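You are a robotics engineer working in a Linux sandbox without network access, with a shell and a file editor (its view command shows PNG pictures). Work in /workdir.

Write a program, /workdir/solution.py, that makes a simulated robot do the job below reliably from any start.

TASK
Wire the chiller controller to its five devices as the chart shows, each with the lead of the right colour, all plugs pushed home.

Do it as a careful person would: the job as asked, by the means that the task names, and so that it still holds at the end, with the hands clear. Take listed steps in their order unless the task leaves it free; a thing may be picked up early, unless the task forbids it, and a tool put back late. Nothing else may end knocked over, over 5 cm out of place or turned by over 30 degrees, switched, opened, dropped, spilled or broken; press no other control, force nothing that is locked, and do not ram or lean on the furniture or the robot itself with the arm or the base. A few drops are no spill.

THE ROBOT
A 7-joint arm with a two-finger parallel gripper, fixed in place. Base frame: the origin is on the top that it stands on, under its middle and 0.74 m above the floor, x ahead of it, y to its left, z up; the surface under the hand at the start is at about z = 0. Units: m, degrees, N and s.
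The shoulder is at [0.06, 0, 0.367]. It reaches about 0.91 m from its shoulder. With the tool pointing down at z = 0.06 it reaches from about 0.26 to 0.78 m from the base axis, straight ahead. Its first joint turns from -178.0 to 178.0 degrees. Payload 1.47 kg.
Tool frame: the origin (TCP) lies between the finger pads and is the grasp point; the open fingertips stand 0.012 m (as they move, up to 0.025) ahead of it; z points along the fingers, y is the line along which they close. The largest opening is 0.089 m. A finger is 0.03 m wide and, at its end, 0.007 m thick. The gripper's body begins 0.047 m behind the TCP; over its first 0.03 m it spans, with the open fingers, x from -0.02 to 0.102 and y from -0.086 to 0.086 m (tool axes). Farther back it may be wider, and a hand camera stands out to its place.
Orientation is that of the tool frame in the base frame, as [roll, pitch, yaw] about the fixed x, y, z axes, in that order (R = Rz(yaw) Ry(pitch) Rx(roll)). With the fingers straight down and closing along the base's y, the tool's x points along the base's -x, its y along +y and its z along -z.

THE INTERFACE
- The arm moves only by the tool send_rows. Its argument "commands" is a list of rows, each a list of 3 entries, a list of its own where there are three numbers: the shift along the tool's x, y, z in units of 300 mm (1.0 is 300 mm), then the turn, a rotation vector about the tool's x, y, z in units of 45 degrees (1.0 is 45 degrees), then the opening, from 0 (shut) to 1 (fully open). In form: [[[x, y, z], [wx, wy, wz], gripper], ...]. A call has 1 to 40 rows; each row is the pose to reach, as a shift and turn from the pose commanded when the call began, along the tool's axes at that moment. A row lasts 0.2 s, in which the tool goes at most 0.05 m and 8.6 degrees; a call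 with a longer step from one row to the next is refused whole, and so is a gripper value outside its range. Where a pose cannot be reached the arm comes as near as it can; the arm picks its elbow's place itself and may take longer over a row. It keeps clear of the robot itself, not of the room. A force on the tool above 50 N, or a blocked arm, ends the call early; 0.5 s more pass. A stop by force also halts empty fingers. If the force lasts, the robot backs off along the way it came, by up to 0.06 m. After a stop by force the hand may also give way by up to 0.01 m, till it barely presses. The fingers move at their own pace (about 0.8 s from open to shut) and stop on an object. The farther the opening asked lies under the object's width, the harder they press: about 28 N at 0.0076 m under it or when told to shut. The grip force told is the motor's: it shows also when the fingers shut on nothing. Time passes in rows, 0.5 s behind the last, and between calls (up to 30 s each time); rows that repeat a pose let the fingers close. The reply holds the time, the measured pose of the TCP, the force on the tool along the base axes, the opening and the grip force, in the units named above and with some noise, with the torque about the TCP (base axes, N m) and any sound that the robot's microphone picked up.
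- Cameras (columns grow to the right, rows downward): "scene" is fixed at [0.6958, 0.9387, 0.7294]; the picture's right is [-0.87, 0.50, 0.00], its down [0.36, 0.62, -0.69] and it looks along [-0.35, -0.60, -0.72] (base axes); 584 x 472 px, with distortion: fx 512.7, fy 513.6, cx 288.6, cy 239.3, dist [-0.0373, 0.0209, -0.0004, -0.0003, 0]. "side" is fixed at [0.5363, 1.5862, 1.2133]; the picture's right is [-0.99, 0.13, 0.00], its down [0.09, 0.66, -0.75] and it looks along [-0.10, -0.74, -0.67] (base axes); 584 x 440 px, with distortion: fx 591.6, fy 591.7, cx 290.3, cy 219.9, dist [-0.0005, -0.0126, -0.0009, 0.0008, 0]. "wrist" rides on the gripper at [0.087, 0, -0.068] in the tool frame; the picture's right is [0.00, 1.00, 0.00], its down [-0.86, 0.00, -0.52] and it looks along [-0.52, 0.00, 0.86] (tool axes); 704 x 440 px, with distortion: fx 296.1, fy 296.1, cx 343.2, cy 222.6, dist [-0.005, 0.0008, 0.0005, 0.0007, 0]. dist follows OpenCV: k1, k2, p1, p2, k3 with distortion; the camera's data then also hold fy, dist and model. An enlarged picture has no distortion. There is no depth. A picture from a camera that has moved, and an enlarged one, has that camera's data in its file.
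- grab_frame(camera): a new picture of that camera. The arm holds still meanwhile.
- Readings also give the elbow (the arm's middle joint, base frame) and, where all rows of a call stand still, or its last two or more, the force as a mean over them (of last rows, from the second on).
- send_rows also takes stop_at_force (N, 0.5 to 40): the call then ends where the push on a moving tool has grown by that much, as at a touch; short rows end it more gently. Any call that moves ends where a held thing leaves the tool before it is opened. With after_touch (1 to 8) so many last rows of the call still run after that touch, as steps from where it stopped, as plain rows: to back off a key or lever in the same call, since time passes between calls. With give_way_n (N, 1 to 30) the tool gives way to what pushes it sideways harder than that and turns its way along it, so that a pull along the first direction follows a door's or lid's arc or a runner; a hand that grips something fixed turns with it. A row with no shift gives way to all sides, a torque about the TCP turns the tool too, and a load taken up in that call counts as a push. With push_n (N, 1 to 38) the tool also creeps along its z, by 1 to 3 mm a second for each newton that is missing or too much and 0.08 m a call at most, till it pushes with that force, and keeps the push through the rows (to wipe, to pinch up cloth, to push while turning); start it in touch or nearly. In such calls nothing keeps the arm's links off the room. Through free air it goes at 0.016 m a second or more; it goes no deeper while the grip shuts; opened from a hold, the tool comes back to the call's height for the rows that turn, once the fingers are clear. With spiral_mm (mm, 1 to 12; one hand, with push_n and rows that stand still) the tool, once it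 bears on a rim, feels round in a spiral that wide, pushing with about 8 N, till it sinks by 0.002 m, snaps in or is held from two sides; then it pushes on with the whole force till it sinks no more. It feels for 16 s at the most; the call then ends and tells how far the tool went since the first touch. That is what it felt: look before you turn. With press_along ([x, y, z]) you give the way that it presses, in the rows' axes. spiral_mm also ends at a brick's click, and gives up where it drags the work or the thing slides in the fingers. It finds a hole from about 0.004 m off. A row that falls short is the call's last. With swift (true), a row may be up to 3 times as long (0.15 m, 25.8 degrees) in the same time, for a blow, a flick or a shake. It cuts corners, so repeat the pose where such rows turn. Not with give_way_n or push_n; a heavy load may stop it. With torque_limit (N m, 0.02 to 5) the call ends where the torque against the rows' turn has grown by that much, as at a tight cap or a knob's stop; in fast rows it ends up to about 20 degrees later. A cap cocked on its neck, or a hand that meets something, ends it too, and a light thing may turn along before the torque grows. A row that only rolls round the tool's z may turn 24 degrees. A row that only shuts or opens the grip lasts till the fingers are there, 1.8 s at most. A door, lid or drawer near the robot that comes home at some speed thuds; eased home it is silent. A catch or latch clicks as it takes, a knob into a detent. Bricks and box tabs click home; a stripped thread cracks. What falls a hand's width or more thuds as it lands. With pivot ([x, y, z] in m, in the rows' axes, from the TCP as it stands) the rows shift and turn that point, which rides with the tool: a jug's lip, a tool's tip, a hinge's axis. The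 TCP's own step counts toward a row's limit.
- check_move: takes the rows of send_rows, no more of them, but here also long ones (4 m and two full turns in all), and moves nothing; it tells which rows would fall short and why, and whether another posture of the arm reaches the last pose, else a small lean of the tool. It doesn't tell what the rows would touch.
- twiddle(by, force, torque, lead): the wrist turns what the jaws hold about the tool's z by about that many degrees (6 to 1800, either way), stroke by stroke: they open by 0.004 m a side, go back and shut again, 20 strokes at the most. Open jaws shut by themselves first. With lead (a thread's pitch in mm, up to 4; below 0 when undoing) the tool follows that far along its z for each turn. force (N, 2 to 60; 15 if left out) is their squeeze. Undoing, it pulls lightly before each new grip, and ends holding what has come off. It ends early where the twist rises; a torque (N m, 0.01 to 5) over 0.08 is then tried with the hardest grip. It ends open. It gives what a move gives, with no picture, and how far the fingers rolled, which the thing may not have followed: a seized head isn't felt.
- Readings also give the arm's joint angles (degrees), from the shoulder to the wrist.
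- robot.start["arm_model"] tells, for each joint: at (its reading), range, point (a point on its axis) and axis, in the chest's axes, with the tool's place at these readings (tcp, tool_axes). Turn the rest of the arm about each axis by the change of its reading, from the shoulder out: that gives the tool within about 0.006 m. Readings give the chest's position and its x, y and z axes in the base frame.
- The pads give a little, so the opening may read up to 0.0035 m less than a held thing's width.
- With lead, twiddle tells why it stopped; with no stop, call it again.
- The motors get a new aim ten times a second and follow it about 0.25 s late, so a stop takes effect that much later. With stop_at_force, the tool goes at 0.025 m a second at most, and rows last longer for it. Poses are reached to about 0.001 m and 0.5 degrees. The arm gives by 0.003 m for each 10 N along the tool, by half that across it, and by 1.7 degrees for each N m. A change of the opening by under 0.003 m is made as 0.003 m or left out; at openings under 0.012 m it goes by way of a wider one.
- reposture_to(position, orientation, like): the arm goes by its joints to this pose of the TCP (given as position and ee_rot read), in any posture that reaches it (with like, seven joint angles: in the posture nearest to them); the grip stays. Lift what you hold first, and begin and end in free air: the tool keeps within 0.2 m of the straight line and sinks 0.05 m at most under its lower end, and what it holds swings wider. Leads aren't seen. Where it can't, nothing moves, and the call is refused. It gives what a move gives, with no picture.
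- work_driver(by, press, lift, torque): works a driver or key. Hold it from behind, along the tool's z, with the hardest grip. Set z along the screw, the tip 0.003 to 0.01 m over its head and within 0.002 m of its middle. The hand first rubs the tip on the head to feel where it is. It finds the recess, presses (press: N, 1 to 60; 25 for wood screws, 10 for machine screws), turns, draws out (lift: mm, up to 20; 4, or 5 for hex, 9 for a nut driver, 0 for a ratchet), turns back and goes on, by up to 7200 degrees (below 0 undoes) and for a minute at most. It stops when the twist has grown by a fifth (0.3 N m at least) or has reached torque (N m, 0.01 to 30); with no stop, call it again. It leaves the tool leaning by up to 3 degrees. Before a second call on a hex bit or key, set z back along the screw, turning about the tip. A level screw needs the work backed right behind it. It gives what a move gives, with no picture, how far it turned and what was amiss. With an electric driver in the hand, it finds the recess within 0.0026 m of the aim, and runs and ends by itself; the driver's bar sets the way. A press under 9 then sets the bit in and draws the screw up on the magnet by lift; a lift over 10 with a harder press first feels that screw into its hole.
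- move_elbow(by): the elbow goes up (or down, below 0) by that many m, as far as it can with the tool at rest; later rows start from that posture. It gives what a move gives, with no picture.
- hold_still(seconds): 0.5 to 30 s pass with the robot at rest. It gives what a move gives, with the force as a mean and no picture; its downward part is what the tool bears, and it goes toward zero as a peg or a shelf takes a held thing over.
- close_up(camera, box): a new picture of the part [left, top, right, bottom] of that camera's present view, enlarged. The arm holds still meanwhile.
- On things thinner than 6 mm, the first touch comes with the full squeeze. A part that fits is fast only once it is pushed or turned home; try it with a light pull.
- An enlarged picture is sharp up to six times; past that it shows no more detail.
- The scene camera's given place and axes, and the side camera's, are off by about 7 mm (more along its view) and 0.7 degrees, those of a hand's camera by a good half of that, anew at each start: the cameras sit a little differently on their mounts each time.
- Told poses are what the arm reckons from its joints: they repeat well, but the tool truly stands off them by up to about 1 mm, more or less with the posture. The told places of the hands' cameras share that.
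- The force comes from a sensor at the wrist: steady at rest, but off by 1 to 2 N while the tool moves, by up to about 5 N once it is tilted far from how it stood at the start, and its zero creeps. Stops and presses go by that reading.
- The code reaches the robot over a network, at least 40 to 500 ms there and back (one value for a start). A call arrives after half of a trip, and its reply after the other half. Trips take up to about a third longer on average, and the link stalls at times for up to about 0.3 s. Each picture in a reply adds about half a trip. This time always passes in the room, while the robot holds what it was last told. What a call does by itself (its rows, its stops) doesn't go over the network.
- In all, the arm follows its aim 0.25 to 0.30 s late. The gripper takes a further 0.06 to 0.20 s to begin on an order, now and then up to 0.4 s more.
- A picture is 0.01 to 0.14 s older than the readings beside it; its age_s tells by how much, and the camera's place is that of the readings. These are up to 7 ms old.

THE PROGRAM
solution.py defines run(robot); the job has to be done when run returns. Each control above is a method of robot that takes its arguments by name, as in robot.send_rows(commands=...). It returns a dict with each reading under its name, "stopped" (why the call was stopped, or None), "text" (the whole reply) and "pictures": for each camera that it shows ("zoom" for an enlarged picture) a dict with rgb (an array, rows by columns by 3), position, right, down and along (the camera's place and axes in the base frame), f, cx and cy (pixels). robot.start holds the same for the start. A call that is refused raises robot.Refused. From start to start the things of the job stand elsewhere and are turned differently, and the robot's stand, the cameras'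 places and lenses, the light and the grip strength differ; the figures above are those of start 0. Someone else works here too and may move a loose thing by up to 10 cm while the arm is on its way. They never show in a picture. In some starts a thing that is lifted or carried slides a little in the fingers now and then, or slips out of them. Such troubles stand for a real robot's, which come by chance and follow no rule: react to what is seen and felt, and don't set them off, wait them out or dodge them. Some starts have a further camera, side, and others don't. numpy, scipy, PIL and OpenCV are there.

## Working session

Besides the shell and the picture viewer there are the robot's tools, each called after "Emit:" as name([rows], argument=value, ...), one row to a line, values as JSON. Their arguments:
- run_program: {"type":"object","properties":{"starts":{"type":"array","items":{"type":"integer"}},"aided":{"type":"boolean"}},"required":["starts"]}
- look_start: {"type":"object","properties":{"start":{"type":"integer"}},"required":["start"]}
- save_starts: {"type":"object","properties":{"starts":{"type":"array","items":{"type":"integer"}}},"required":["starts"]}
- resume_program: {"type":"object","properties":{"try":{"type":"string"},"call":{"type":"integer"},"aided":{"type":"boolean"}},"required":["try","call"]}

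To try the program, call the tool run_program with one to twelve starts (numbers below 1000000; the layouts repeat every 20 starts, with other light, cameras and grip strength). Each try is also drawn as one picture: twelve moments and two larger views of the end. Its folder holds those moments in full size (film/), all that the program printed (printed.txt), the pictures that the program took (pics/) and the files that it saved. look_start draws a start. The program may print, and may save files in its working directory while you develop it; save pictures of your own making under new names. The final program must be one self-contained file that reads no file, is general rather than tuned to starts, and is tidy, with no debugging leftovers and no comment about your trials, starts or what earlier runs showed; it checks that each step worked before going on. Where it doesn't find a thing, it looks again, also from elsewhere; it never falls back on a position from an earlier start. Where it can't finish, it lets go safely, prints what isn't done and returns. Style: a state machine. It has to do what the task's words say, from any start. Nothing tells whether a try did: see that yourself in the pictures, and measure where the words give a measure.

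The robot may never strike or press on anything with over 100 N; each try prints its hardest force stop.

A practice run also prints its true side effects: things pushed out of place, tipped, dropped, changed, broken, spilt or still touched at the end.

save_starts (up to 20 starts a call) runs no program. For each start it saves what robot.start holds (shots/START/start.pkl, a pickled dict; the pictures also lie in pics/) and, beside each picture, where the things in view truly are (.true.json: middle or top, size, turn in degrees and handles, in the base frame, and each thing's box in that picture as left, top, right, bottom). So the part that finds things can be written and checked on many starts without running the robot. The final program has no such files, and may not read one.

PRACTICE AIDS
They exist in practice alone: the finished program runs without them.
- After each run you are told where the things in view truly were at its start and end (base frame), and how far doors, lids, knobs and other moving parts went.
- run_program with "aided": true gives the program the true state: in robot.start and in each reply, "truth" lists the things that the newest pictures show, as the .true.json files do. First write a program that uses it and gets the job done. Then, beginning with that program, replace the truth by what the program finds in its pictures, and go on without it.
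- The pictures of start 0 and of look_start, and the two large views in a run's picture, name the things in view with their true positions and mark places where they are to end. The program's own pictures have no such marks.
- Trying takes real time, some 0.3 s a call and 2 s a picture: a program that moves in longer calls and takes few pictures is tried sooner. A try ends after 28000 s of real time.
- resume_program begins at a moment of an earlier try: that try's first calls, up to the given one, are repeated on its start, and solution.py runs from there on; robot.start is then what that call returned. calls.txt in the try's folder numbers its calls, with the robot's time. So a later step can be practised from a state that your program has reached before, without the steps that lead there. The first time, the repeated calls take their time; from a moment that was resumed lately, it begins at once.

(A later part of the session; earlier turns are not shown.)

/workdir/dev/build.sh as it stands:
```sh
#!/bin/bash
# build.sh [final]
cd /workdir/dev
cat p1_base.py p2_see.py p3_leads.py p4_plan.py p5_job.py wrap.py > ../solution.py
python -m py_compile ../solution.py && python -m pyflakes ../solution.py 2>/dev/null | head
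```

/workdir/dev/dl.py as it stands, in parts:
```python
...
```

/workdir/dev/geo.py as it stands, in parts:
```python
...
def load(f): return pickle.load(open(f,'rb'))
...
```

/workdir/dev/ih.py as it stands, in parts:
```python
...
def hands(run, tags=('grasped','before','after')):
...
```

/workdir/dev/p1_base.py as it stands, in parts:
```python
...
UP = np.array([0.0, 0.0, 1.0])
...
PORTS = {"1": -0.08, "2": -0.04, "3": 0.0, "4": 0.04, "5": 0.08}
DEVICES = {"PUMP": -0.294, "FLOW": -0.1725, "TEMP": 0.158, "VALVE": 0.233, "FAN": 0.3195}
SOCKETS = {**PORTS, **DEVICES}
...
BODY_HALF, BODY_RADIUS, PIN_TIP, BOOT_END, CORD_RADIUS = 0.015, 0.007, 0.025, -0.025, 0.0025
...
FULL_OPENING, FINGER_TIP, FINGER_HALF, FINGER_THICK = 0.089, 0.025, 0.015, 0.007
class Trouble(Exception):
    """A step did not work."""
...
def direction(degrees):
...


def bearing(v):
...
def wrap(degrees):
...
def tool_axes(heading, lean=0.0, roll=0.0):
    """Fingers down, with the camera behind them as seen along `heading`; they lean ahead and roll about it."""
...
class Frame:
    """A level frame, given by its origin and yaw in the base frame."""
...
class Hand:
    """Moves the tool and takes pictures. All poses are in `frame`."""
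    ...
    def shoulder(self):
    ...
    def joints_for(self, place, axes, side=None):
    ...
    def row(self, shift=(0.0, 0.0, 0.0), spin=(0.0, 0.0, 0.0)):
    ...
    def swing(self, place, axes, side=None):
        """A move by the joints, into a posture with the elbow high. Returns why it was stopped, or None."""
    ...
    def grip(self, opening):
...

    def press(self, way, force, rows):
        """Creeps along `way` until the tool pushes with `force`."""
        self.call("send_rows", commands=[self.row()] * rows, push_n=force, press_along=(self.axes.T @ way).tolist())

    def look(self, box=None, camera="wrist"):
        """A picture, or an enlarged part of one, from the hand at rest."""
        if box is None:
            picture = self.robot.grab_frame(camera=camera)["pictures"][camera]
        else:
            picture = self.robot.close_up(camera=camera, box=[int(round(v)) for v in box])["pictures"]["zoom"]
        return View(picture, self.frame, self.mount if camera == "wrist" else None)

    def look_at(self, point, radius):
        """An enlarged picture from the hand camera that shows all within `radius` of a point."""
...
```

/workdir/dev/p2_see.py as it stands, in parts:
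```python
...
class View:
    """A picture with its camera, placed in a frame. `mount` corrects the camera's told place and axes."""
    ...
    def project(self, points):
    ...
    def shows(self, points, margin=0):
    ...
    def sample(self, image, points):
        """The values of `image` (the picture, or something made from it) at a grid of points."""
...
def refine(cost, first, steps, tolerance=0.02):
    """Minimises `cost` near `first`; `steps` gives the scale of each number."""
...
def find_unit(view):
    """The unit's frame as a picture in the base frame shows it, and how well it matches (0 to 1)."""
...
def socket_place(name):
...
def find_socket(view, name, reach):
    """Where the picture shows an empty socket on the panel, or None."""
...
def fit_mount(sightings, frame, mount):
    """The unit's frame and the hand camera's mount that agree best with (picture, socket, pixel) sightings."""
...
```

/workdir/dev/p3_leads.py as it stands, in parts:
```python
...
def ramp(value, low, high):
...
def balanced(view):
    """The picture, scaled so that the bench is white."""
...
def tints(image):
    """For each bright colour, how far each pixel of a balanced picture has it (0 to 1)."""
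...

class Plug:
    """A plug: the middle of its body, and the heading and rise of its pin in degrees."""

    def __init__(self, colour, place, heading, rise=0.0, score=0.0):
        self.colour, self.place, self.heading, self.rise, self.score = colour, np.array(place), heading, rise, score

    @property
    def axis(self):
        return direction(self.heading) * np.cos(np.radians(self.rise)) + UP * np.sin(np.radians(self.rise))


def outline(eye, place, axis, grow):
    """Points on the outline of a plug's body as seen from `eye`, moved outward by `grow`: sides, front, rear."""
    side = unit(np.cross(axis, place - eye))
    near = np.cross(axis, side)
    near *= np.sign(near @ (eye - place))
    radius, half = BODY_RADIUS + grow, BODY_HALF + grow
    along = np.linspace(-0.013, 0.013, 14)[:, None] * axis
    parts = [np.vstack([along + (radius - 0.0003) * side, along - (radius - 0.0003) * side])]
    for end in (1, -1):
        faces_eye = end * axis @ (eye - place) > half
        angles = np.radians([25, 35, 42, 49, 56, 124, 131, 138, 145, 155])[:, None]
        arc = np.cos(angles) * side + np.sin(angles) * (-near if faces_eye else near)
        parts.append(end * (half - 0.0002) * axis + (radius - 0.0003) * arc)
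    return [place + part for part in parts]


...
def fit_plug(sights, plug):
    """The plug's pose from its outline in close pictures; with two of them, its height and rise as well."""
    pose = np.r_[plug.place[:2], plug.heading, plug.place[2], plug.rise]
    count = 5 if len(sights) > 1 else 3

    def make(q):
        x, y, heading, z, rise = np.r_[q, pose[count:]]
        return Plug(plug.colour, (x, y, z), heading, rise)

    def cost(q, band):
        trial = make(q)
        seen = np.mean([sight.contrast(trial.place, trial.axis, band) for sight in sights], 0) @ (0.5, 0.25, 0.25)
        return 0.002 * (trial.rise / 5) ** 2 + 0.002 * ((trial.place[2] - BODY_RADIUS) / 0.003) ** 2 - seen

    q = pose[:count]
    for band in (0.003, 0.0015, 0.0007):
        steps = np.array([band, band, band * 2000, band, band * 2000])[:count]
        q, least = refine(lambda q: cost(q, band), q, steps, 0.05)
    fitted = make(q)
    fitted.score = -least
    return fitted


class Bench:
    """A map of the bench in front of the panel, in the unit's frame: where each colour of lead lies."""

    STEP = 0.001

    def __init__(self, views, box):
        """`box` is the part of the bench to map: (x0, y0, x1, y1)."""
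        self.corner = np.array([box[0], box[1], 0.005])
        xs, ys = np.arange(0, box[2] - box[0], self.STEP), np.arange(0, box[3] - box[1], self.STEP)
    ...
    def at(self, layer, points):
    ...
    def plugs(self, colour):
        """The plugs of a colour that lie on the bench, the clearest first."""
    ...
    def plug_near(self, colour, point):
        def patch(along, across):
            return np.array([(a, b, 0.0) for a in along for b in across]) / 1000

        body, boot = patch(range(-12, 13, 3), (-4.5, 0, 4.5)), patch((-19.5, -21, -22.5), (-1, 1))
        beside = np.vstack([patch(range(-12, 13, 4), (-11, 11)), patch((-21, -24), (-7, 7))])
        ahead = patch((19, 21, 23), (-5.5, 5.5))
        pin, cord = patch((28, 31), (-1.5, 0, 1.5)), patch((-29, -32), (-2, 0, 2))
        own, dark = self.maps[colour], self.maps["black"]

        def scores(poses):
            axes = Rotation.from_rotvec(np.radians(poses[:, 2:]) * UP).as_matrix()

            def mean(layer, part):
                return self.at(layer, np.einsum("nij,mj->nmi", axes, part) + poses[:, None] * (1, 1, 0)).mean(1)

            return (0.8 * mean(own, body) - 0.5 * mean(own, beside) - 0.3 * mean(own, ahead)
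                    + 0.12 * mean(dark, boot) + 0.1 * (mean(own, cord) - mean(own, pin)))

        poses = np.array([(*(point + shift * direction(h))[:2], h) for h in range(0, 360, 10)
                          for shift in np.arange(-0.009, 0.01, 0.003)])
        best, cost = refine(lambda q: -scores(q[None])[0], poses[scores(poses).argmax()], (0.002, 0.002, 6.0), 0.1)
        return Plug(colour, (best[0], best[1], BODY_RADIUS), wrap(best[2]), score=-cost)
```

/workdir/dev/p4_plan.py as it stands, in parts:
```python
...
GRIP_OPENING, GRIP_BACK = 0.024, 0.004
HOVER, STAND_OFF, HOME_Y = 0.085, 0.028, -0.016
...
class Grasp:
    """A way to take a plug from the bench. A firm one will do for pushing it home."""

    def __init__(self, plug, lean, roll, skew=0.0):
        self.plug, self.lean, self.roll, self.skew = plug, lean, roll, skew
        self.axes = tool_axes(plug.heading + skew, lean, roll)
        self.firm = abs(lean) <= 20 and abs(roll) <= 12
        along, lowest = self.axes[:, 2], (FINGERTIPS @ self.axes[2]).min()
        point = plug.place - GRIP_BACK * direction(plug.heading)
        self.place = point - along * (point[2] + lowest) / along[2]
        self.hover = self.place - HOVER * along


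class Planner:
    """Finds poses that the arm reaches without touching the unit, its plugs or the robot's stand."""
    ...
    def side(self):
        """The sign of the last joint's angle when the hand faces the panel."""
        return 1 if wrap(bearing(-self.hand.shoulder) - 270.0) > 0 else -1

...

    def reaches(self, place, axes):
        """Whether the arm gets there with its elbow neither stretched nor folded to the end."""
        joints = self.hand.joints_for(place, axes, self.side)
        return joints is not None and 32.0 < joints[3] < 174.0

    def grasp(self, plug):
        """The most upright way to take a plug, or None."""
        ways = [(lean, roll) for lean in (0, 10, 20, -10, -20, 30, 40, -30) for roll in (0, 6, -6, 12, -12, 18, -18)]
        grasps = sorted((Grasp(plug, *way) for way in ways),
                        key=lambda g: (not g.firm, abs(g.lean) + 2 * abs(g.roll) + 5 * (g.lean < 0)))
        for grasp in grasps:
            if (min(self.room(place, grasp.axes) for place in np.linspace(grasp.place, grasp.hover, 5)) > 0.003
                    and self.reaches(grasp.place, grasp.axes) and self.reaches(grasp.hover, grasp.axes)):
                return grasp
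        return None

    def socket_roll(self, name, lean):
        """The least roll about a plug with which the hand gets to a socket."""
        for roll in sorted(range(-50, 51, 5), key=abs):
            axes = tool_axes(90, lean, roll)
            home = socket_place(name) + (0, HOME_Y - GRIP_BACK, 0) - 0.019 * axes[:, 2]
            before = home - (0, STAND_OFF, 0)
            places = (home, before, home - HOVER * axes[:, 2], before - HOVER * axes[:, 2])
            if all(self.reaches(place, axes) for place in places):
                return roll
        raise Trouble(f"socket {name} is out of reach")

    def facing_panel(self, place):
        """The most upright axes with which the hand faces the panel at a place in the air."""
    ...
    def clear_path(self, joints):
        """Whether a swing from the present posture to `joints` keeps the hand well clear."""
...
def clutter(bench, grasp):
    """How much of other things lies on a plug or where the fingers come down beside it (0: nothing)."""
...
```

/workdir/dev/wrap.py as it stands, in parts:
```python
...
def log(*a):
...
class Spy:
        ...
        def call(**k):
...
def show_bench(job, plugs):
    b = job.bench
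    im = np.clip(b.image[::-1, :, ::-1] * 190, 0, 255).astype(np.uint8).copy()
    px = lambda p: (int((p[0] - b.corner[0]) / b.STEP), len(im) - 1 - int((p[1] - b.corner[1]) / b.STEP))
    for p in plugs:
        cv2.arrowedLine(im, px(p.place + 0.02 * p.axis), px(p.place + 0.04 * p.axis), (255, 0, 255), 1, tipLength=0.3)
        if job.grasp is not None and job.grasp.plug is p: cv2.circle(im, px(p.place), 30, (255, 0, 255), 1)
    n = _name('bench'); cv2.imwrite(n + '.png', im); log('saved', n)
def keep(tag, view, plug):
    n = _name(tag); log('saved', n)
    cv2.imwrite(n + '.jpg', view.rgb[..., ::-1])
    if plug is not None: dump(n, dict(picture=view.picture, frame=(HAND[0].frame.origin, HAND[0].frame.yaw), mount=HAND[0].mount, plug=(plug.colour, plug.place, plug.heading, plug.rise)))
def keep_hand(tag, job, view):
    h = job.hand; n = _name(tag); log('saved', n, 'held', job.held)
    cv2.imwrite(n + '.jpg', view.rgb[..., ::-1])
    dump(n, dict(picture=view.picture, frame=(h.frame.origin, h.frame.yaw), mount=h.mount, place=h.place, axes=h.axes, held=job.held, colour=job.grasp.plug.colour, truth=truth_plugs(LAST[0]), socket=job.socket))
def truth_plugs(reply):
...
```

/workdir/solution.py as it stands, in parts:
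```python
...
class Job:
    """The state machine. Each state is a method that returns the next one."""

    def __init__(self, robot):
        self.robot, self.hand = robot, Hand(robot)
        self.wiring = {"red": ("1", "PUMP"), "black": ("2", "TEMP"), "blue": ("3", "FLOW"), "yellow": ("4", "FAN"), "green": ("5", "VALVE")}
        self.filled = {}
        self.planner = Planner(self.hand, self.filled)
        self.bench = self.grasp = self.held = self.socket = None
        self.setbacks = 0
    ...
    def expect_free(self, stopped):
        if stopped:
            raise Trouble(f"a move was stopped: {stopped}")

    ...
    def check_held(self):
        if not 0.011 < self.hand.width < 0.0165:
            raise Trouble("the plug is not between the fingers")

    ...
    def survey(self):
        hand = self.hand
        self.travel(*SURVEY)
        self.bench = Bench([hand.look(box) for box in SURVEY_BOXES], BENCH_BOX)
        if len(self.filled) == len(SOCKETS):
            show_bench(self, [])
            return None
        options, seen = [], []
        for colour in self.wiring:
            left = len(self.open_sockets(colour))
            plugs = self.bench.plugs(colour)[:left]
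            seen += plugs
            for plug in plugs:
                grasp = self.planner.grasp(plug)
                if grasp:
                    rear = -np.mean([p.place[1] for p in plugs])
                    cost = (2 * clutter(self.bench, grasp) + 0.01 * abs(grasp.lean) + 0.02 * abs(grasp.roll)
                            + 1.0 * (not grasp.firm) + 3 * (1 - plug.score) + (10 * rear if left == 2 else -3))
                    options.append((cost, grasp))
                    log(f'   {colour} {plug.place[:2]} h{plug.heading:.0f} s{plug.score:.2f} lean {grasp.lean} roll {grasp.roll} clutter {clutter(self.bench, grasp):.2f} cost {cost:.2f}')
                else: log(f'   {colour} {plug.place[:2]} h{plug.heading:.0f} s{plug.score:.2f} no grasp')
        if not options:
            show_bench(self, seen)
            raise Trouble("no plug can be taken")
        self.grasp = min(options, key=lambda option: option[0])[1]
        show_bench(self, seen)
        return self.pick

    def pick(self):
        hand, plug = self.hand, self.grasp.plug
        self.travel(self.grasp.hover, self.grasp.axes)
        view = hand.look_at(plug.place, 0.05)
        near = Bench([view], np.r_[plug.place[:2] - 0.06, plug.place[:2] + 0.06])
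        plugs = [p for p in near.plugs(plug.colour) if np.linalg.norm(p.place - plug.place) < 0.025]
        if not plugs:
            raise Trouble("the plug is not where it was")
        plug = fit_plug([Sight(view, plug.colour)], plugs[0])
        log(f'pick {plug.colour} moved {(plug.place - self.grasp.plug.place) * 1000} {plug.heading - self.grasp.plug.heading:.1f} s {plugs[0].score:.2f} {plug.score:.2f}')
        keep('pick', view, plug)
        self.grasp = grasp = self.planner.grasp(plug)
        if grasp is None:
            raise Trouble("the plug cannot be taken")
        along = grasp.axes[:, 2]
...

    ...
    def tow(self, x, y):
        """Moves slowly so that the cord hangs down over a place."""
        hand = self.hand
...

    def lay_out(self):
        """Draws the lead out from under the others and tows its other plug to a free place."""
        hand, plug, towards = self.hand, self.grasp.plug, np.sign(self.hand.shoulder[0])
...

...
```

View /workdir/tmp/m.png

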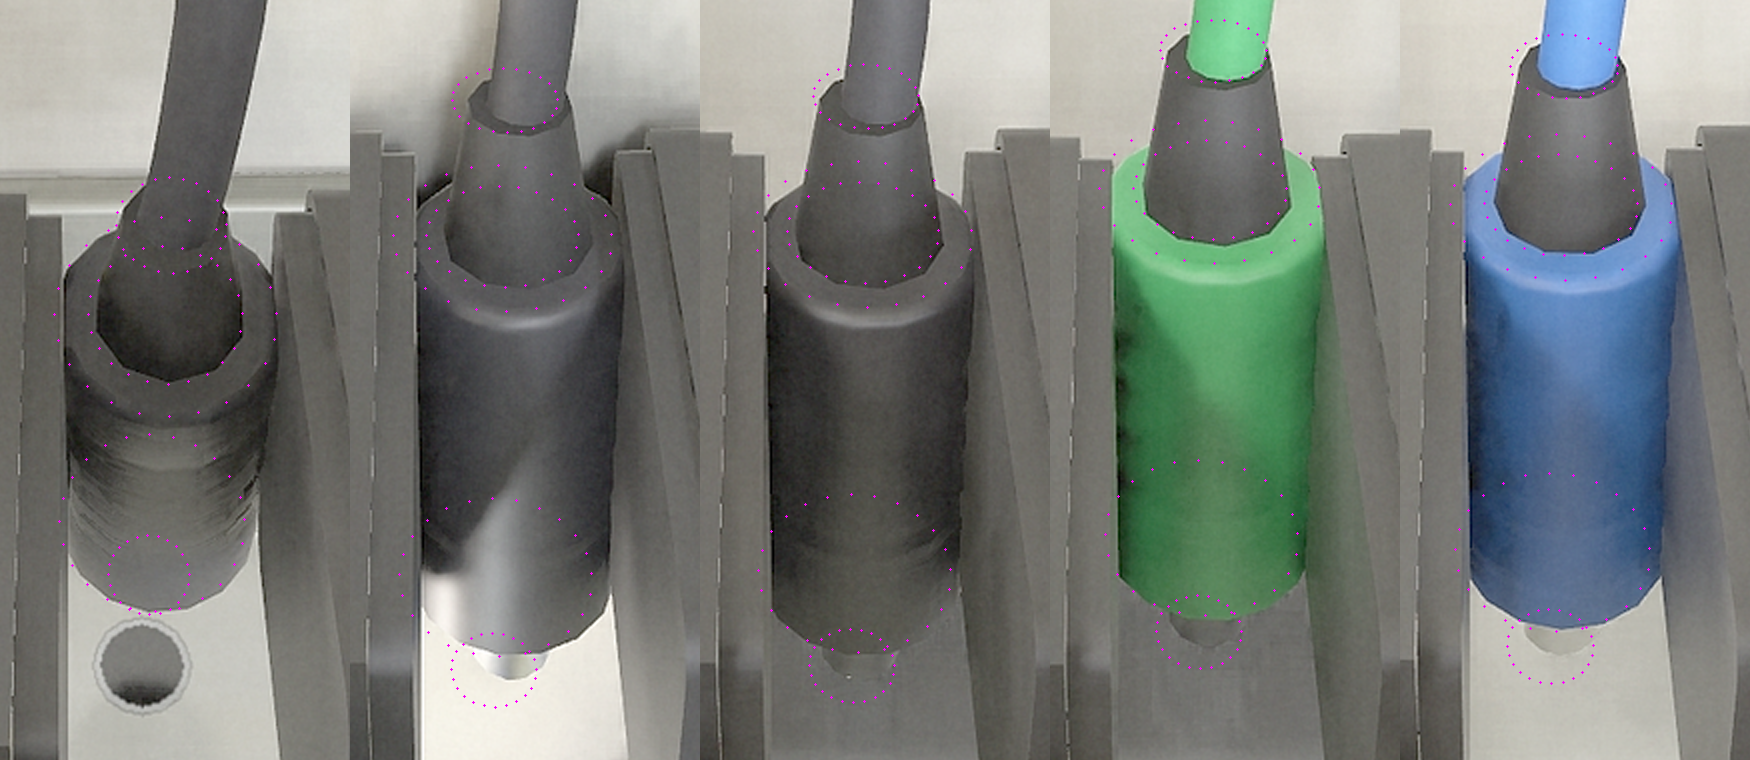

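```bash
cd /workdir/dev; python - <<'EOF'
s=open('p3_leads.py').read()
a=s.index("def outline(eye"); b=s.index("class Bench:")
s=s[:a]+'''def ring(along, radius, angles):
    """Points on a circle around a plug, in its own axes: along it, sideways, and towards the camera."""
    angles = np.radians(np.r_[angles, 180 - np.array(angles)])
    return np.column_stack([np.full(len(angles), along), radius * np.cos(angles), radius * np.sin(angles)])


def plug_edges(band):
    """Edges of a plug seen from behind and above: points just inside and just outside each."""
    def both(edge):
        return edge(-band), edge(band)

    return {
        "sides": both(lambda out: np.vstack([ring(a, 0.0068 + out, [0]) for a in np.linspace(-0.012, 0.012, 9)])),
        "front": both(lambda out: ring(0.0147 + out, 0.0066 + 0.7 * out, [35, 43, 51, 59, 67])),
        "rear": both(lambda out: ring(-0.0148 - 0.7 * out, 0.0066 + out, [-20, -28, -36, -44])),
        "boot": both(lambda out: ring(-0.015 - 0.5 * (band + out), 0.0046 - out, [25, 40, 55, 70, 83])),
        "cord": both(lambda out: ring(-0.025 - 0.5 * (band - out), 0.0025 + 0.7 * out, [30, 55, 80]))}


class Sight:
    """A close picture, prepared for fitting the edges of a plug of one colour."""

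    def __init__(self, view, colour):
        self.view = view
        image = balanced(view)
        tint = tints(image)
        light = np.log(image.max(2) + 0.01)
        if colour == "black":
            inside = ramp(light, 0.0, -1.2) * (1 - np.clip(2 * sum(tint.values()), 0, 1))
            self.layers = {"sides": inside, "front": inside, "rear": inside, "boot": 2 * light, "cord": 2 * light}
        else:
            self.layers = dict.fromkeys(("sides", "front", "rear", "boot", "cord"), tint[colour])

    def matcher(self, weights, band, near):
        """A function that scores plug poses, given as places and axes, by the contrast across their edges."""
        blur = 0.5 * band * self.view.focal[0] / np.linalg.norm(near - self.view.place)
        layers = {name: cv2.GaussianBlur(self.layers[name].astype(np.float32), (0, 0), blur) for name in weights}
        edges = plug_edges(band)

        def scores(places, axes):
            sides = np.cross(self.view.place - places, axes)
            sides /= np.linalg.norm(sides, axis=1, keepdims=True)
            frames, total = np.stack([axes, sides, np.cross(axes, sides)], 1), 0.0
            for name, weight in weights.items():
                inner, outer = (self.view.sample(layers[name], places[:, None] + e @ frames) for e in edges[name])
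                total = total + weight * np.clip(inner - outer, -1, 1).mean(1)
            return total

        return scores


def lattice(*spans):
    return np.stack(np.meshgrid(*spans), -1).reshape(-1, len(spans))


def fit_lying(view, plug):
    """The pose of a plug on the bench from a close picture and a rough pose."""
    sight, weights = Sight(view, plug.colour), {"sides": 0.5, "front": 0.3, "rear": 0.2}
    ahead, side = direction(plug.heading), direction(plug.heading + 90)

    def poses(q):
        angles = np.radians(q[:, 2:])
        return plug.place + q[:, :1] * ahead + q[:, 1:2] * side, np.cos(angles) * ahead + np.sin(angles) * side

    trials = lattice(np.linspace(-0.008, 0.008, 17), np.linspace(-0.004, 0.004, 9), np.linspace(-12, 12, 7))
    best = trials[sight.matcher(weights, 0.0015, plug.place)(*poses(trials)).argmax()]
    scores = sight.matcher(weights, 0.0008, plug.place)
    best, cost = refine(lambda q: -scores(*poses(q[None]))[0], best, (0.0007, 0.0007, 2.0), 0.05)
    return Plug(plug.colour, poses(best[None])[0][0], wrap(plug.heading + best[2]), -cost)


class Hold:
    """How a plug sits in the fingers: its middle in the tool frame, and the lean of the tool that holds it level."""

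    def __init__(self, x, z, lean, score=1.0):
        self.x, self.z, self.lean, self.score = x, z, lean, score
        self.place = np.array([x, 0.0, z])


def fit_held(view, hand, colour, expected, trust):
    """The hold that a picture from the hand camera shows. `trust` weighs the expected depth and lean."""
    weights = {"front": 0.35, "boot": 0.25, "rear": 0.25, "cord": 0.15}
    sight, place, axes = Sight(view, colour), hand.place, hand.axes

    def cost(q, scores):
        lean = np.radians(q[:, 3:])
        seen = scores(place + q[:, :3] @ axes.T, np.sin(lean) * axes[:, 2] - np.cos(lean) * axes[:, 0])
        doubt = ((q[:, 2] - expected.z) / 0.001) ** 2 + ((q[:, 3] - expected.lean) / 2.0) ** 2
        return trust * np.log1p(doubt) - seen

    trials = lattice(np.arange(-0.014, 0.008, 0.0007), (0.0,), np.arange(0.012, 0.029, 0.0015),
                     expected.lean + np.arange(-30, 31, 2.0))
    coarse, fine = (sight.matcher(weights, band, place + axes @ expected.place) for band in (0.0009, 0.0005))
    fits = [refine(lambda q: cost(q[None], fine)[0], first, (0.0005, 0.0005, 0.001, 1.5), 0.05)
            for first in trials[np.argsort(cost(trials, coarse))[:4]]]
    (x, _, z, lean), least = min(fits, key=lambda fit: fit[1])
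    return Hold(x, z, lean, -least)


'''+s[b:]
a=s.index("class Plug:"); b=s.index("def ring(")
s=s[:a]+'''class Plug:
    """A plug on the bench: the middle of its body, and the heading of its pin in degrees."""

    def __init__(self, colour, place, heading, score=0.0):
        self.colour, self.place, self.heading, self.score = colour, np.array(place), heading, score


'''+s[b:]
s=s.replace("wrap(best[2]), score=-cost)","wrap(best[2]), -cost)")
open('p3_leads.py','w').write(s)
EOF
cat > t3.py <<'EOF'
from ih import *
import types,time
for d in hands(sys.argv[1],('grasped','before')):
    h=types.SimpleNamespace(place=d['place'],axes=d['axes'])
    if isinstance(d['held'][1],np.ndarray): e=Hold(d['held'][0][0],d['held'][0][2],np.degrees(np.arctan2(d['held'][1][2],-d['held'][1][0])))
    else: e=Hold(*d['held'])
    out=''
    for trust in (0,0.01):
        f=fit_held(d['view'],h,d['colour'],e,trust); out+=' | dx %4.1f dz %4.1f lean %5.1f s %.2f'%((f.x-d['true'][0])*1000,(f.z-d['true'][2])*1000,f.lean,f.score)
    print(d['name'][6:].ljust(12),d['colour'][:3],'true %.1f %.1f exp lean %.0f'%(d['true'][0]*1000,d['true'][2]*1000,e.lean),out)
EOF
time python t3.py 011
cat > t4.py <<'EOF'
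from ih import *
fs=sorted(glob.glob(f'/workdir/runs/{sys.argv[1]}*/k*_pick.pkl')); hs=hands(sys.argv[1],('grasped',))
for f,h in zip(fs,hs):
    d=pickle.load(open(f,'rb')); v=View(d['picture'],Frame(*d['frame']),d['mount']); c,P,hd=d['plug'][:3]
    near=Bench([v],np.r_[P[:2]-0.06,P[:2]+0.06]); p=near.plugs(c)[0]; q=fit_lying(v,p); T=h['place']+h['axes']@h['true']
    print(c,'map %.1f fit %.1f %.1f z %.1f h %.1f s %.2f'%((p.place-T)@direction(hd)*1000,(q.place-T)@direction(hd)*1000,(q.place-T)@direction(hd+90)*1000,T[2]*1000,q.heading-hd,q.score))
EOF
python t4.py 011
```

```text
003_grasped  bla true -5.4 25.0 exp lean 20  | dx -1.7 dz  1.9 lean  18.8 s 0.44 | dx -1.8 dz  2.0 lean  18.8 s 0.42
007_before   bla true -5.0 25.1 exp lean 20  | dx -3.5 dz  3.5 lean  17.4 s 0.58 | dx  0.2 dz -0.4 lean  20.4 s 0.56
012_grasped  bla true -3.3 18.2 exp lean 0  | dx -0.8 dz  0.7 lean  -1.0 s 0.44 | dx  0.0 dz -0.1 lean  -0.3 s 0.44
013_before   bla true -3.4 18.5 exp lean 0  | dx -1.8 dz  1.2 lean  -1.5 s 0.51 | dx -0.6 dz  0.0 lean  -0.8 s 0.50
018_grasped  red true -2.4 18.0 exp lean 0  | dx -0.3 dz  0.2 lean  -0.1 s 0.95 | dx -0.2 dz  0.2 lean  -0.0 s 0.95
022_before   red true -2.0 18.0 exp lean 0  | dx -1.6 dz  1.0 lean  -0.7 s 0.94 | dx -0.9 dz  0.4 lean  -0.2 s 0.94
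027_grasped  red true 1.1 21.6 exp lean -0  | dx -0.5 dz  0.3 lean   2.6 s 0.95 | dx -1.3 dz  1.1 lean   1.8 s 0.94
028_before   red true 0.5 20.9 exp lean -0  | dx -0.5 dz  1.1 lean   2.2 s 0.96 | dx -1.5 dz  2.0 lean   1.4 s 0.95
033_grasped  gre true 0.2 18.2 exp lean 0  | dx -0.8 dz  0.4 lean   0.0 s 0.79 | dx -0.6 dz  0.1 lean   0.1 s 0.79
037_before   gre true -0.7 18.2 exp lean 0  | dx -1.1 dz  1.3 lean  -0.5 s 0.84 | dx -0.3 dz  0.5 lean   0.1 s 0.84
042_grasped  gre true -0.1 18.1 exp lean 0  | dx -0.7 dz  0.9 lean  -0.1 s 0.78 | dx -0.2 dz  0.4 lean   0.3 s 0.78
043_before   gre true 0.0 18.3 exp lean 0  | dx -1.7 dz  1.1 lean  -0.8 s 0.90 | dx -0.8 dz  0.2 lean  -0.1 s 0.89
048_grasped  blu true -0.8 18.1 exp lean -0  | dx  0.1 dz  0.3 lean  -0.1 s 0.89 | dx  0.2 dz  0.2 lean   0.0 s 0.89
051_before   blu true -1.2 18.3 exp lean -0  | dx -1.0 dz  0.4 lean  -0.7 s 0.94 | dx -0.6 dz -0.1 lean  -0.4 s 0.94
056_grasped  blu true -0.6 17.9 exp lean 0  | dx -0.3 dz  0.3 lean   0.1 s 0.84 | dx -0.3 dz  0.2 lean   0.1 s 0.84
057_before   blu true -1.0 17.7 exp lean 0  | dx -0.9 dz  0.9 lean  -0.4 s 0.94 | dx -0.6 dz  0.6 lean  -0.1 s 0.94
062_grasped  yel true -0.0 20.9 exp lean 0  | dx -0.2 dz  0.4 lean  -7.0 s 0.95 | dx -0.3 dz  0.5 lean  -7.1 s 0.92
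066_before   yel true 0.4 21.3 exp lean 0  | dx -1.9 dz  0.6 lean  -7.7 s 0.94 | dx -1.9 dz  0.6 lean  -7.6 s 0.91
071_grasped  yel true -2.6 21.1 exp lean 0  | dx  0.0 dz -1.1 lean   9.0 s 0.94 | dx -0.3 dz -0.8 lean   8.9 s 0.90
072_before   yel true -3.1 20.6 exp lean 0  | dx -0.7 dz  0.2 lean   8.1 s 0.94 | dx -1.0 dz  0.5 lean   7.8 s 0.91
black map 4.5 fit -0.3 0.6 z 7.8 h -0.7 s 0.66
black map 4.1 fit 1.3 0.3 z 7.8 h 0.5 s 0.58
red map 2.6 fit 0.9 -0.4 z 7.8 h 1.4 s 0.90
red map 6.1 fit 2.3 -0.1 z 8.8 h -0.0 s 0.88
green map 4.1 fit 1.1 0.5 z 7.8 h -0.8 s 0.77
green map 2.4 fit 0.9 0.2 z 7.8 h -1.3 s 0.78
blue map 2.5 fit 0.6 0.5 z 7.8 h 1.4 s 0.87
blue map 5.7 fit 0.9 0.6 z 7.8 h -0.4 s 0.88
yellow map 3.7 fit 1.1 0.5 z 9.8 h -0.7 s 0.81
yellow map 3.9 fit 1.6 -1.4 z 9.8 h -2.1 s 0.87
real	0m10.268s
user	0m9.555s
sys	0m0.863s
```

```bash
cd /workdir/dev; python - <<'EOF'
s=open('p3_leads.py').read()
s=s.replace('''def fit_held(view, hand, colour, expected, trust):
    """The hold that a picture from the hand camera shows. `trust` weighs the expected depth and lean."""
''','''def fit_seated(view, colour, socket):
    """How far from the panel the middle of a plug in a socket is, and how well the picture shows one there."""
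    weights = {"sides": 0.25, "boot": 0.25, "rear": 0.3, "cord": 0.2}
    scores = Sight(view, colour).matcher(weights, 0.0007, socket)
    shifts = lattice(np.linspace(-0.002, 0.002, 9), np.arange(-0.029, -0.012, 0.0003), (0.0,))
    seen = scores(socket + shifts, np.tile([0.0, 1.0, 0.0], (len(shifts), 1)))
    return shifts[seen.argmax(), 1], seen.max()


def fit_held(view, hand, colour, expected, trust=0.008):
    """The hold that a picture from the hand camera shows. `trust` weighs the expected depth and lean."""
''')
s=s.replace('''        self.place = np.array([x, 0.0, z])
''','''        self.place = np.array([x, 0.0, z])

    @property
    def firm(self):
        return -0.012 < self.x < 0.002 and self.z < 0.0262 and -8.0 < self.lean < 23.0
''')
open('p3_leads.py','w').write(s)

s=open('p1_base.py').read()
a=s.index("    def press(self"); b=s.index("    def look(self")
s=s[:a]+'''    def press(self, way, force, rows=10):
        """Creeps along `way` until the tool pushes with `force`. Returns whether something snapped in."""
        self.call("send_rows", commands=[self.row()] * rows, push_n=float(np.clip(force, 1.0, 38.0)),
                  press_along=(self.axes.T @ way).tolist())
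        return "snap" in self.reply["text"]

'''+s[b:]
open('p1_base.py','w').write(s)

s=open('p4_plan.py').read()
s=s.replace('''    def __init__(self, plug, lean, roll, skew=0.0):
        self.plug, self.lean, self.roll, self.skew = plug, lean, roll, skew
        self.axes = tool_axes(plug.heading + skew, lean, roll)
''','''    def __init__(self, plug, lean, roll, side):
        self.plug, self.lean, self.roll, self.side = plug, lean, roll, side
        self.axes = tool_axes(plug.heading, lean, roll)
''')
s=s.replace('''    def reaches(self, place, axes):''','''    def reaches(self, place, axes, side=None):''').replace("joints = self.hand.joints_for(place, axes, self.side)\n        return","joints = self.hand.joints_for(place, axes, side or self.side)\n        return")
a=s.index("        ways = [(lean"); b=s.index("    def socket_roll")
s=s[:a]+'''        sides = (self.side, -self.side) if abs(wrap(plug.heading - bearing(plug.place - self.hand.shoulder))) < 70 else (self.side,)
        grasps = [Grasp(plug, lean, roll, side) for lean in (0, 10, 20, -10, -20, 30, 40, -30)
                  for roll in (0, 6, -6, 12, -12, 18, -18) for side in sides]
        for grasp in sorted(grasps, key=lambda g: g.cost + 0.15 * (g.side != self.side)):
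            if (min(self.room(place, grasp.axes) for place in np.linspace(grasp.place, grasp.hover, 5)) > 0.003
                    and all(self.reaches(place, grasp.axes, grasp.side) for place in (grasp.place, grasp.hover))):
                return grasp
        return None

'''+s[b:]
s=s.replace('''    """A way to take a plug from the bench. A firm one will do for pushing it home."""''','''    """A way to take a plug from the bench."""''')
s=s.replace('''        self.firm = abs(lean) <= 20 and abs(roll) <= 12
''','''        self.cost = 0.01 * abs(lean) + 0.02 * abs(roll) + 0.8 * (not 0 <= lean <= 20 or abs(roll) > 12)
''')
open('p4_plan.py','w').write(s)
EOF
cat > p5_job.py <<'EOF'


# ---------------------------------------------------------------------------------------------- the job

INWARD = np.array([0.0, 1.0, 0.0])
SURVEY = (np.array([0.0, -0.10, 0.36]), tool_axes(90, -18))
SURVEY_BOXES = ((20, 0, 430, 257), (274, 0, 684, 257))
BENCH_BOX = (-0.46, -0.37, 0.46, -0.012)
SOCKET_VIEWS = ((0.0, -0.06, 0.13, 90, 10, 0), (0.0, -0.055, 0.11, 120, 10, 0), (0.0, -0.055, 0.11, 60, 10, 0),
                (0.0, -0.045, 0.11, 90, 0, 22), (0.0, -0.045, 0.11, 90, 0, -22), (0.0, -0.05, 0.08, 90, 0, 0))
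TOW_HEIGHT, TOW_LAG, TOW_LINE, CORD_DROP = 0.405, 0.09, -0.26, 0.05
SEARCH = ((0, 0, 0.0006), (0, 0, 0.0025), (0, 0, -0.002), (0.002, 0, 0.0006), (-0.002, 0, 0.0006))


class Job:
    """The state machine. Each state is a method that returns the next one."""

    def __init__(self, robot):
        self.robot, self.hand = robot, Hand(robot)
        self.wiring = {"red": ("1", "PUMP"), "black": ("2", "TEMP"), "blue": ("3", "FLOW"), "yellow": ("4", "FAN"), "green": ("5", "VALVE")}
        self.filled = {}
        self.planner = Planner(self.hand, self.filled)
        self.bench = self.grasp = self.colour = self.hold = self.socket = self.towed = None
        self.offset = np.zeros(3)
        self.setbacks = self.misses = self.pushes = 0
        self.snapped = False

    def run(self):
        state = self.locate_unit
        while state:
            log('STATE', state.__name__)
            try:
                state = state()
            except Trouble as trouble:
                print('trouble', state.__name__, trouble); log('TROUBLE', trouble)
                state = self.recover

    # Helpers.

    @property
    def towards(self):
        """The side of the unit (1 or -1 along its x) on which the robot stands."""
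        return np.sign(self.hand.shoulder[0])

    def open_sockets(self, colour):
        return [name for name in self.wiring[colour] if name not in self.filled]

    def expect_free(self, stopped):
        if stopped:
            raise Trouble(f"a move was stopped: {stopped}")
        if self.hold and not 0.011 < self.hand.width < 0.0165:
            raise Trouble("the plug is not between the fingers")

    def move(self, place, axes=None, **options):
        self.expect_free(self.hand.move(place, axes, **options))

    def travel(self, place, axes, side=None):
        """Swings to a pose, by way of one above the bench where the direct way is not clear."""
        hand, side = self.hand, side or self.planner.side
        joints = hand.joints_for(place, axes, side)
        if joints is not None and not self.planner.clear_path(joints):
            log('detour')
            between = np.r_[np.clip((place + hand.place)[0] / 2, -0.15, 0.15), -0.13, 0.2]
            self.expect_free(hand.swing(between, self.planner.facing_panel(between), self.planner.side))
        self.expect_free(hand.swing(place, axes, side))

    def withdraw(self, distance=HOVER):
        self.move(self.hand.place - distance * self.hand.axes[:, 2], step=0.02)

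    def let_go(self):
        self.hold = None
        self.hand.grip(GRIP_OPENING)

    def socket_pose(self, y, shift=(0.0, 0.0, 0.0), hold=None):
        """The tool's pose that puts the held plug in line with the socket, with its middle at `y`."""
        hold = hold or self.hold
        axes = tool_axes(90, hold.lean, self.planner.socket_roll(self.socket, hold.lean))
        return socket_place(self.socket) + y * INWARD + self.offset + shift - axes @ hold.place, axes

    # The states.

    def locate_unit(self):
        hand = self.hand
        hand.frame, match = find_unit(View(self.robot.start["pictures"]["scene"], Frame()))
        hand.move(np.r_[hand.place[:2], 0.38])
        hand.swing(np.array([0, -0.13, 0.33]), tool_axes(90, -18))
        hand.frame, match = find_unit(View(hand.look().picture, Frame()))
        log('match', match); assert match > 0.65
        return self.calibrate

    def calibrate(self):
        hand, sightings = self.hand, []
        poses = [(np.array(pose[:3]), tool_axes(*pose[3:]), PORTS) for pose in SOCKET_VIEWS]
        for x in (-0.2, 0.2):
            place = np.array([x, -0.06, 0.115])
            poses.append((place, self.planner.facing_panel(place), [n for n in DEVICES if abs(DEVICES[n] - x) < 0.05]))
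        for place, axes, names in poses:
            self.travel(place, axes)
            view = hand.look((120, 100, 570, 382))
            for name in names:
                found = find_socket(view, name, 0.016 if len(sightings) < 10 else 0.008)
                if found is not None:
                    sightings.append((view.picture, name, view.project(found)))
                if name in DEVICES: log('cal', name, None if found is None else (found - socket_place(name)) * 1000)
            if sightings:
                hand.frame, hand.mount, miss = fit_mount(sightings, hand.frame, hand.mount)
        log('fit', hand.frame.origin, hand.frame.yaw, hand.mount * 1000, miss, len(sightings), 'shoulder', hand.shoulder)
        hand.grip(GRIP_OPENING)
        return self.survey

    def survey(self):
        hand = self.hand
        self.travel(*SURVEY)
        self.bench = Bench([hand.look(box) for box in SURVEY_BOXES], BENCH_BOX)
        if len(self.filled) == len(SOCKETS):
            show_bench(self, [])
            return None
        options, seen = [], []
        for colour in self.wiring:
            left = len(self.open_sockets(colour))
            plugs = self.bench.plugs(colour)[:left]
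            seen += plugs
            for plug in plugs:
                grasp = self.planner.grasp(plug)
                if grasp:
                    rear = -np.mean([p.place[1] for p in plugs])
                    begun = left == 1 or colour == self.towed
                    cost = grasp.cost + clutter(self.bench, grasp) + 3 * (1 - plug.score) + (-3 if begun else 10 * rear)
                    options.append((cost, grasp))
                    log(f'   {colour} {plug.place[:2]} h{plug.heading:.0f} s{plug.score:.2f} lean {grasp.lean} roll {grasp.roll} clutter {clutter(self.bench, grasp):.2f} cost {cost:.2f}')
                else: log(f'   {colour} {plug.place[:2]} h{plug.heading:.0f} s{plug.score:.2f} no grasp')
        if not options:
            show_bench(self, seen)
            raise Trouble("no plug can be taken")
        self.grasp = min(options, key=lambda option: option[0])[1]
        self.colour = self.grasp.plug.colour
        show_bench(self, seen)
        return self.pick

    def pick(self):
        hand, plug = self.hand, self.grasp.plug
        self.travel(self.grasp.hover, self.grasp.axes, self.grasp.side)
        view = hand.look_at(plug.place, 0.05)
        near = Bench([view], np.r_[plug.place[:2] - 0.06, plug.place[:2] + 0.06])
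        plugs = [p for p in near.plugs(plug.colour) if np.linalg.norm(p.place - plug.place) < 0.025]
        keep('pick', view, plug)
        if not plugs:
            raise Trouble("the plug is not where it was")
        plug = fit_lying(view, plugs[0])
        grasp = self.planner.grasp(plug)
        log(f'pick {plug.colour} at {(plug.place[:2] * 1000).round()} h{plug.heading:.0f} moved {((plug.place - self.grasp.plug.place)[:2] * 1000).round()} s {plugs[0].score:.2f} {plug.score:.2f}', grasp and (grasp.lean, grasp.roll))
        if grasp is None:
            raise Trouble("the plug cannot be taken")
        if (grasp.lean, grasp.roll, grasp.side) != (self.grasp.lean, self.grasp.roll, self.grasp.side):
            self.travel(grasp.hover, grasp.axes, grasp.side)
        self.grasp, along = grasp, grasp.axes[:, 2]
        self.move(grasp.place - 0.04 * along, grasp.axes, step=0.02)
        hand.move(grasp.place + 0.005 * along, step=0.004, stop_at_force=3)
        gap = (grasp.place - hand.place) @ along
        if gap > 0.012:
            raise Trouble("the fingers came down on something")
        hand.grip(0.0)
        log(f'gap {gap * 1000:.1f} w {hand.width * 1000:.1f}')
        depth = (plug.place - grasp.place) @ along + (0.5 * gap if gap > 0.0025 else 0.0)
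        self.hold = Hold((plug.place - grasp.place) @ grasp.axes[:, 0], depth - 0.0008, grasp.lean)
        self.withdraw()
        sockets = self.open_sockets(self.colour)
        self.socket = min(sockets, key=lambda name: self.towards * SOCKETS[name])
        self.misses = 0
        return self.lay_out if len(sockets) == 2 and self.towed != self.colour else self.line_up

    def free_room(self):
        """A map of how far it is from each place on the bench to anything but the held lead."""
        bench = self.bench
        own = cv2.dilate((bench.maps[self.colour] > 0.3).astype(np.uint8), np.ones((3, 3), np.uint8))
        free = ~(bench.taken & (own == 0)) & bench.known
        return cv2.distanceTransform(free.astype(np.uint8), cv2.DIST_L2, 3) * bench.STEP

    def comfortable(self, place):
        return 0.3 < np.linalg.norm((place - self.hand.shoulder)[:2]) < 0.68

    def tow(self, x, y):
        """Moves slowly so that the cord hangs down over a place."""
        place = np.array([x, y + CORD_DROP, TOW_HEIGHT])
        self.move(place, self.planner.facing_panel(place), step=0.018)

    def lay_out(self):
        """Draws the lead out from under the others and tows its other plug to a free place."""
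        plug, towards = self.grasp.plug, self.towards
        room = cv2.GaussianBlur(np.minimum(self.free_room(), 0.035), (0, 0), 12)
        start = socket_place(self.socket) * (1, 0, 0)
        places = [start + reach * direction(-90 + towards * angle)
                  for reach in (0.24, 0.27, 0.30, 0.33) for angle in range(10, 70, 4)]
        places = [p for p in places if -0.275 < p[1] < -0.15 and self.comfortable(p)]
        landing = max(places, key=lambda p: self.bench.at(room, p) - 0.02 * abs(np.linalg.norm(p - start) - 0.3))
        log('landing', (landing[:2] * 1000).round())
        place = np.array([towards * np.clip(towards * plug.place[0], -0.2, 0.25), np.clip(plug.place[1], -0.22, -0.1), 0.17])
        self.travel(place, self.planner.facing_panel(place))
        self.tow(place[0], TOW_LINE)
        if towards * (place[0] - landing[0]) < 0.1:
            self.tow(towards * min(towards * landing[0] + 0.18, 0.3), TOW_LINE)
        self.tow(landing[0] - towards * TOW_LAG, landing[1])
        self.towed = self.colour
        place = start + (0.0, -0.09, 0.13)
        self.move(place, self.planner.facing_panel(place), step=0.018)
        return self.line_up

    def line_up(self):
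        """Brings the plug before its socket and looks at how it sits in the fingers."""
        hand = self.hand
        self.offset = np.zeros(3)
        upright = Hold(self.hold.x, self.hold.z, float(np.clip(self.hold.lean, 0.0, 20.0)))
        place, axes = self.socket_pose(-0.095, 0.025 * UP, upright)
        if self.misses == 0:
            self.travel(place - 0.05 * axes[:, 2], axes)
        self.move(place, axes, step=0.015, rest=2)
        view = hand.look_at(hand.place + hand.axes @ self.hold.place, 0.026)
        keep_hand('before', self, view)
        was, self.hold = self.hold, fit_held(view, hand, self.colour, self.hold)
        log(f'hold {was.x * 1000:.1f} {was.z * 1000:.1f} {was.lean:.0f} -> {self.hold.x * 1000:.1f} {self.hold.z * 1000:.1f} {self.hold.lean:.1f} s{self.hold.score:.2f}')
        return self.insert if self.hold.firm and self.misses < len(SEARCH) else self.put_down

    def insert(self):
        """Aims at the socket that the camera shows between the fingers, and feels whether the pin goes in."""
        hand, socket = self.hand, socket_place(self.socket)
        self.move(*self.socket_pose(HOME_Y - STAND_OFF), step=0.012, rest=2)
        view = hand.look_at(socket, 0.02)
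        found = find_socket(view, self.socket, 0.005)
        keep('socket', view, None)
        if found is not None:
            self.offset = found - socket
        log('socket', self.socket, None if found is None else (self.offset[[0, 2]] * 1000).round(1))
        self.move(*self.socket_pose(-PIN_TIP - 0.004, SEARCH[self.misses]), step=0.008, rest=3)
        self.bias = -hand.force @ INWARD
        self.snapped = hand.press(INWARD, self.bias + 4)
        touch = hand.place[1]
        self.snapped = self.snapped or hand.press(INWARD, self.bias + 12)
        y = (hand.place + hand.axes @ self.hold.place)[1]
        log(f'touch {(y - hand.place[1] + touch) * 1000:.1f} {y * 1000:.1f} bias {self.bias:.1f}', 'SNAP' * self.snapped)
        if self.snapped or hand.place[1] - touch > 0.001 and y > -0.0235:
            self.pushes = 0
            return self.push_home
        self.misses += 1
        self.move(hand.place - 0.02 * INWARD, step=0.008)
        return self.line_up

    def push_home(self):
        hand = self.hand
        for force in (17, 22, 27, 33):
            if self.snapped or hand.place[1] > -FINGER_HALF - 0.0015:
                break
            self.snapped = hand.press(INWARD, self.bias + force)
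            log(f'push {force} {(hand.place + hand.axes @ self.hold.place)[1] * 1000:.1f}', 'SNAP' * self.snapped)
        self.pushes += 1
        hand.press(INWARD, self.bias + 1, rows=6)
        self.let_go()
        self.withdraw(0.06)
        return self.check_socket

    def check_socket(self):
        hand, socket = self.hand, socket_place(self.socket) + self.offset
        view = hand.look_at(socket - 0.025 * INWARD, 0.028)
        y, score = fit_seated(view, self.colour, socket)
        keep('seated', view, None)
        log(f'seated {y * 1000:.1f} s{score:.2f}')
        if score < 0.2:
            raise Trouble("the plug is not in its socket")
        if y > HOME_Y - 0.002 and self.snapped or self.pushes >= 3:
            if not self.snapped: print('no snap', self.socket)
            self.filled[self.socket] = self.colour
            self.towed = None
            self.withdraw(0.03)
            return self.survey
        hold = Hold(-0.007, 0.018, 0.0)
        place, axes = self.socket_pose(y, hold=hold)
        self.move(place - 0.05 * axes[:, 2], axes, step=0.015)
        self.move(place, axes, step=0.004, rest=2, stop_at_force=4)
        self.bias, self.snapped = -hand.force @ INWARD, False
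        hand.grip(0.0)
        self.hold = hold
        return self.push_home

    def put_down(self):
        """Lays the held plug on a free part of the bench, so that it can be taken afresh."""
        hand, room = self.hand, self.free_room()
        anchors = [socket_place(name) for name in self.wiring[self.colour] if name in self.filled]
        places = [p for p in lattice(np.arange(-0.25, 0.26, 0.01), np.arange(-0.25, -0.07, 0.01), (BODY_RADIUS,))
                  if self.comfortable(p) and all(np.linalg.norm(p - anchor) < 0.29 for anchor in anchors)]
        place = max(places, key=lambda p: min(0.03, *self.bench.at(room, p + np.outer((-0.02, 0, 0.02), INWARD)))
                    - 0.02 * np.linalg.norm((p - hand.place)[:2]))
        log('put down', (place[:2] * 1000).round())
        axes = tool_axes(90, float(np.clip(self.hold.lean, -15.0, 20.0)))
        place = place - axes @ self.hold.place
        self.withdraw(0.04)
        self.travel(place + 0.08 * UP, axes)
        self.move(place + 0.02 * UP, step=0.015)
        hand.move(place - 0.004 * UP, step=0.004, stop_at_force=3)
        self.let_go()
        self.withdraw()
        return self.survey

    def recover(self):
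        self.setbacks += 1
        self.let_go()
        if self.hand.place[2] < 0.1:
            self.hand.move(self.hand.place - HOVER * self.hand.axes[:, 2], step=0.02)
        return self.survey if self.setbacks < 6 else None


def run(robot):
    Job(robot).run()
EOF
sed -i "s/held=job.held, colour/held=(job.hold.x, job.hold.z, job.hold.lean), colour/; s/log('saved', n, 'held', job.held)/log('saved', n)/; s/plug.heading, plug.rise)/plug.heading)/; s/0.02 \* p.axis/0.02 * direction(p.heading)/; s/0.04 \* p.axis/0.04 * direction(p.heading)/" wrap.py
cat > sm.sh <<'EOF'
#!/bin/bash
# sm.sh RUN : one line per pick
for d in /workdir/runs/$1*; do echo "== $(basename $d)"; grep -E '^(pick|gap|socket|touch|push|landing|TROUBLE|detour|hold|seated|put down|cal |tug|Trace|nudge)' $d/log.txt | cut -c1-110 | sed 's/  */ /g; s/\[ /[/g; s/\.\]/]/g; s/\. / /g' | tr '\n' ';' | sed 's/;pick /\n/g'; echo; done
EOF
chmod +x sm.sh; ./build.sh
```

```text
(no output)
```

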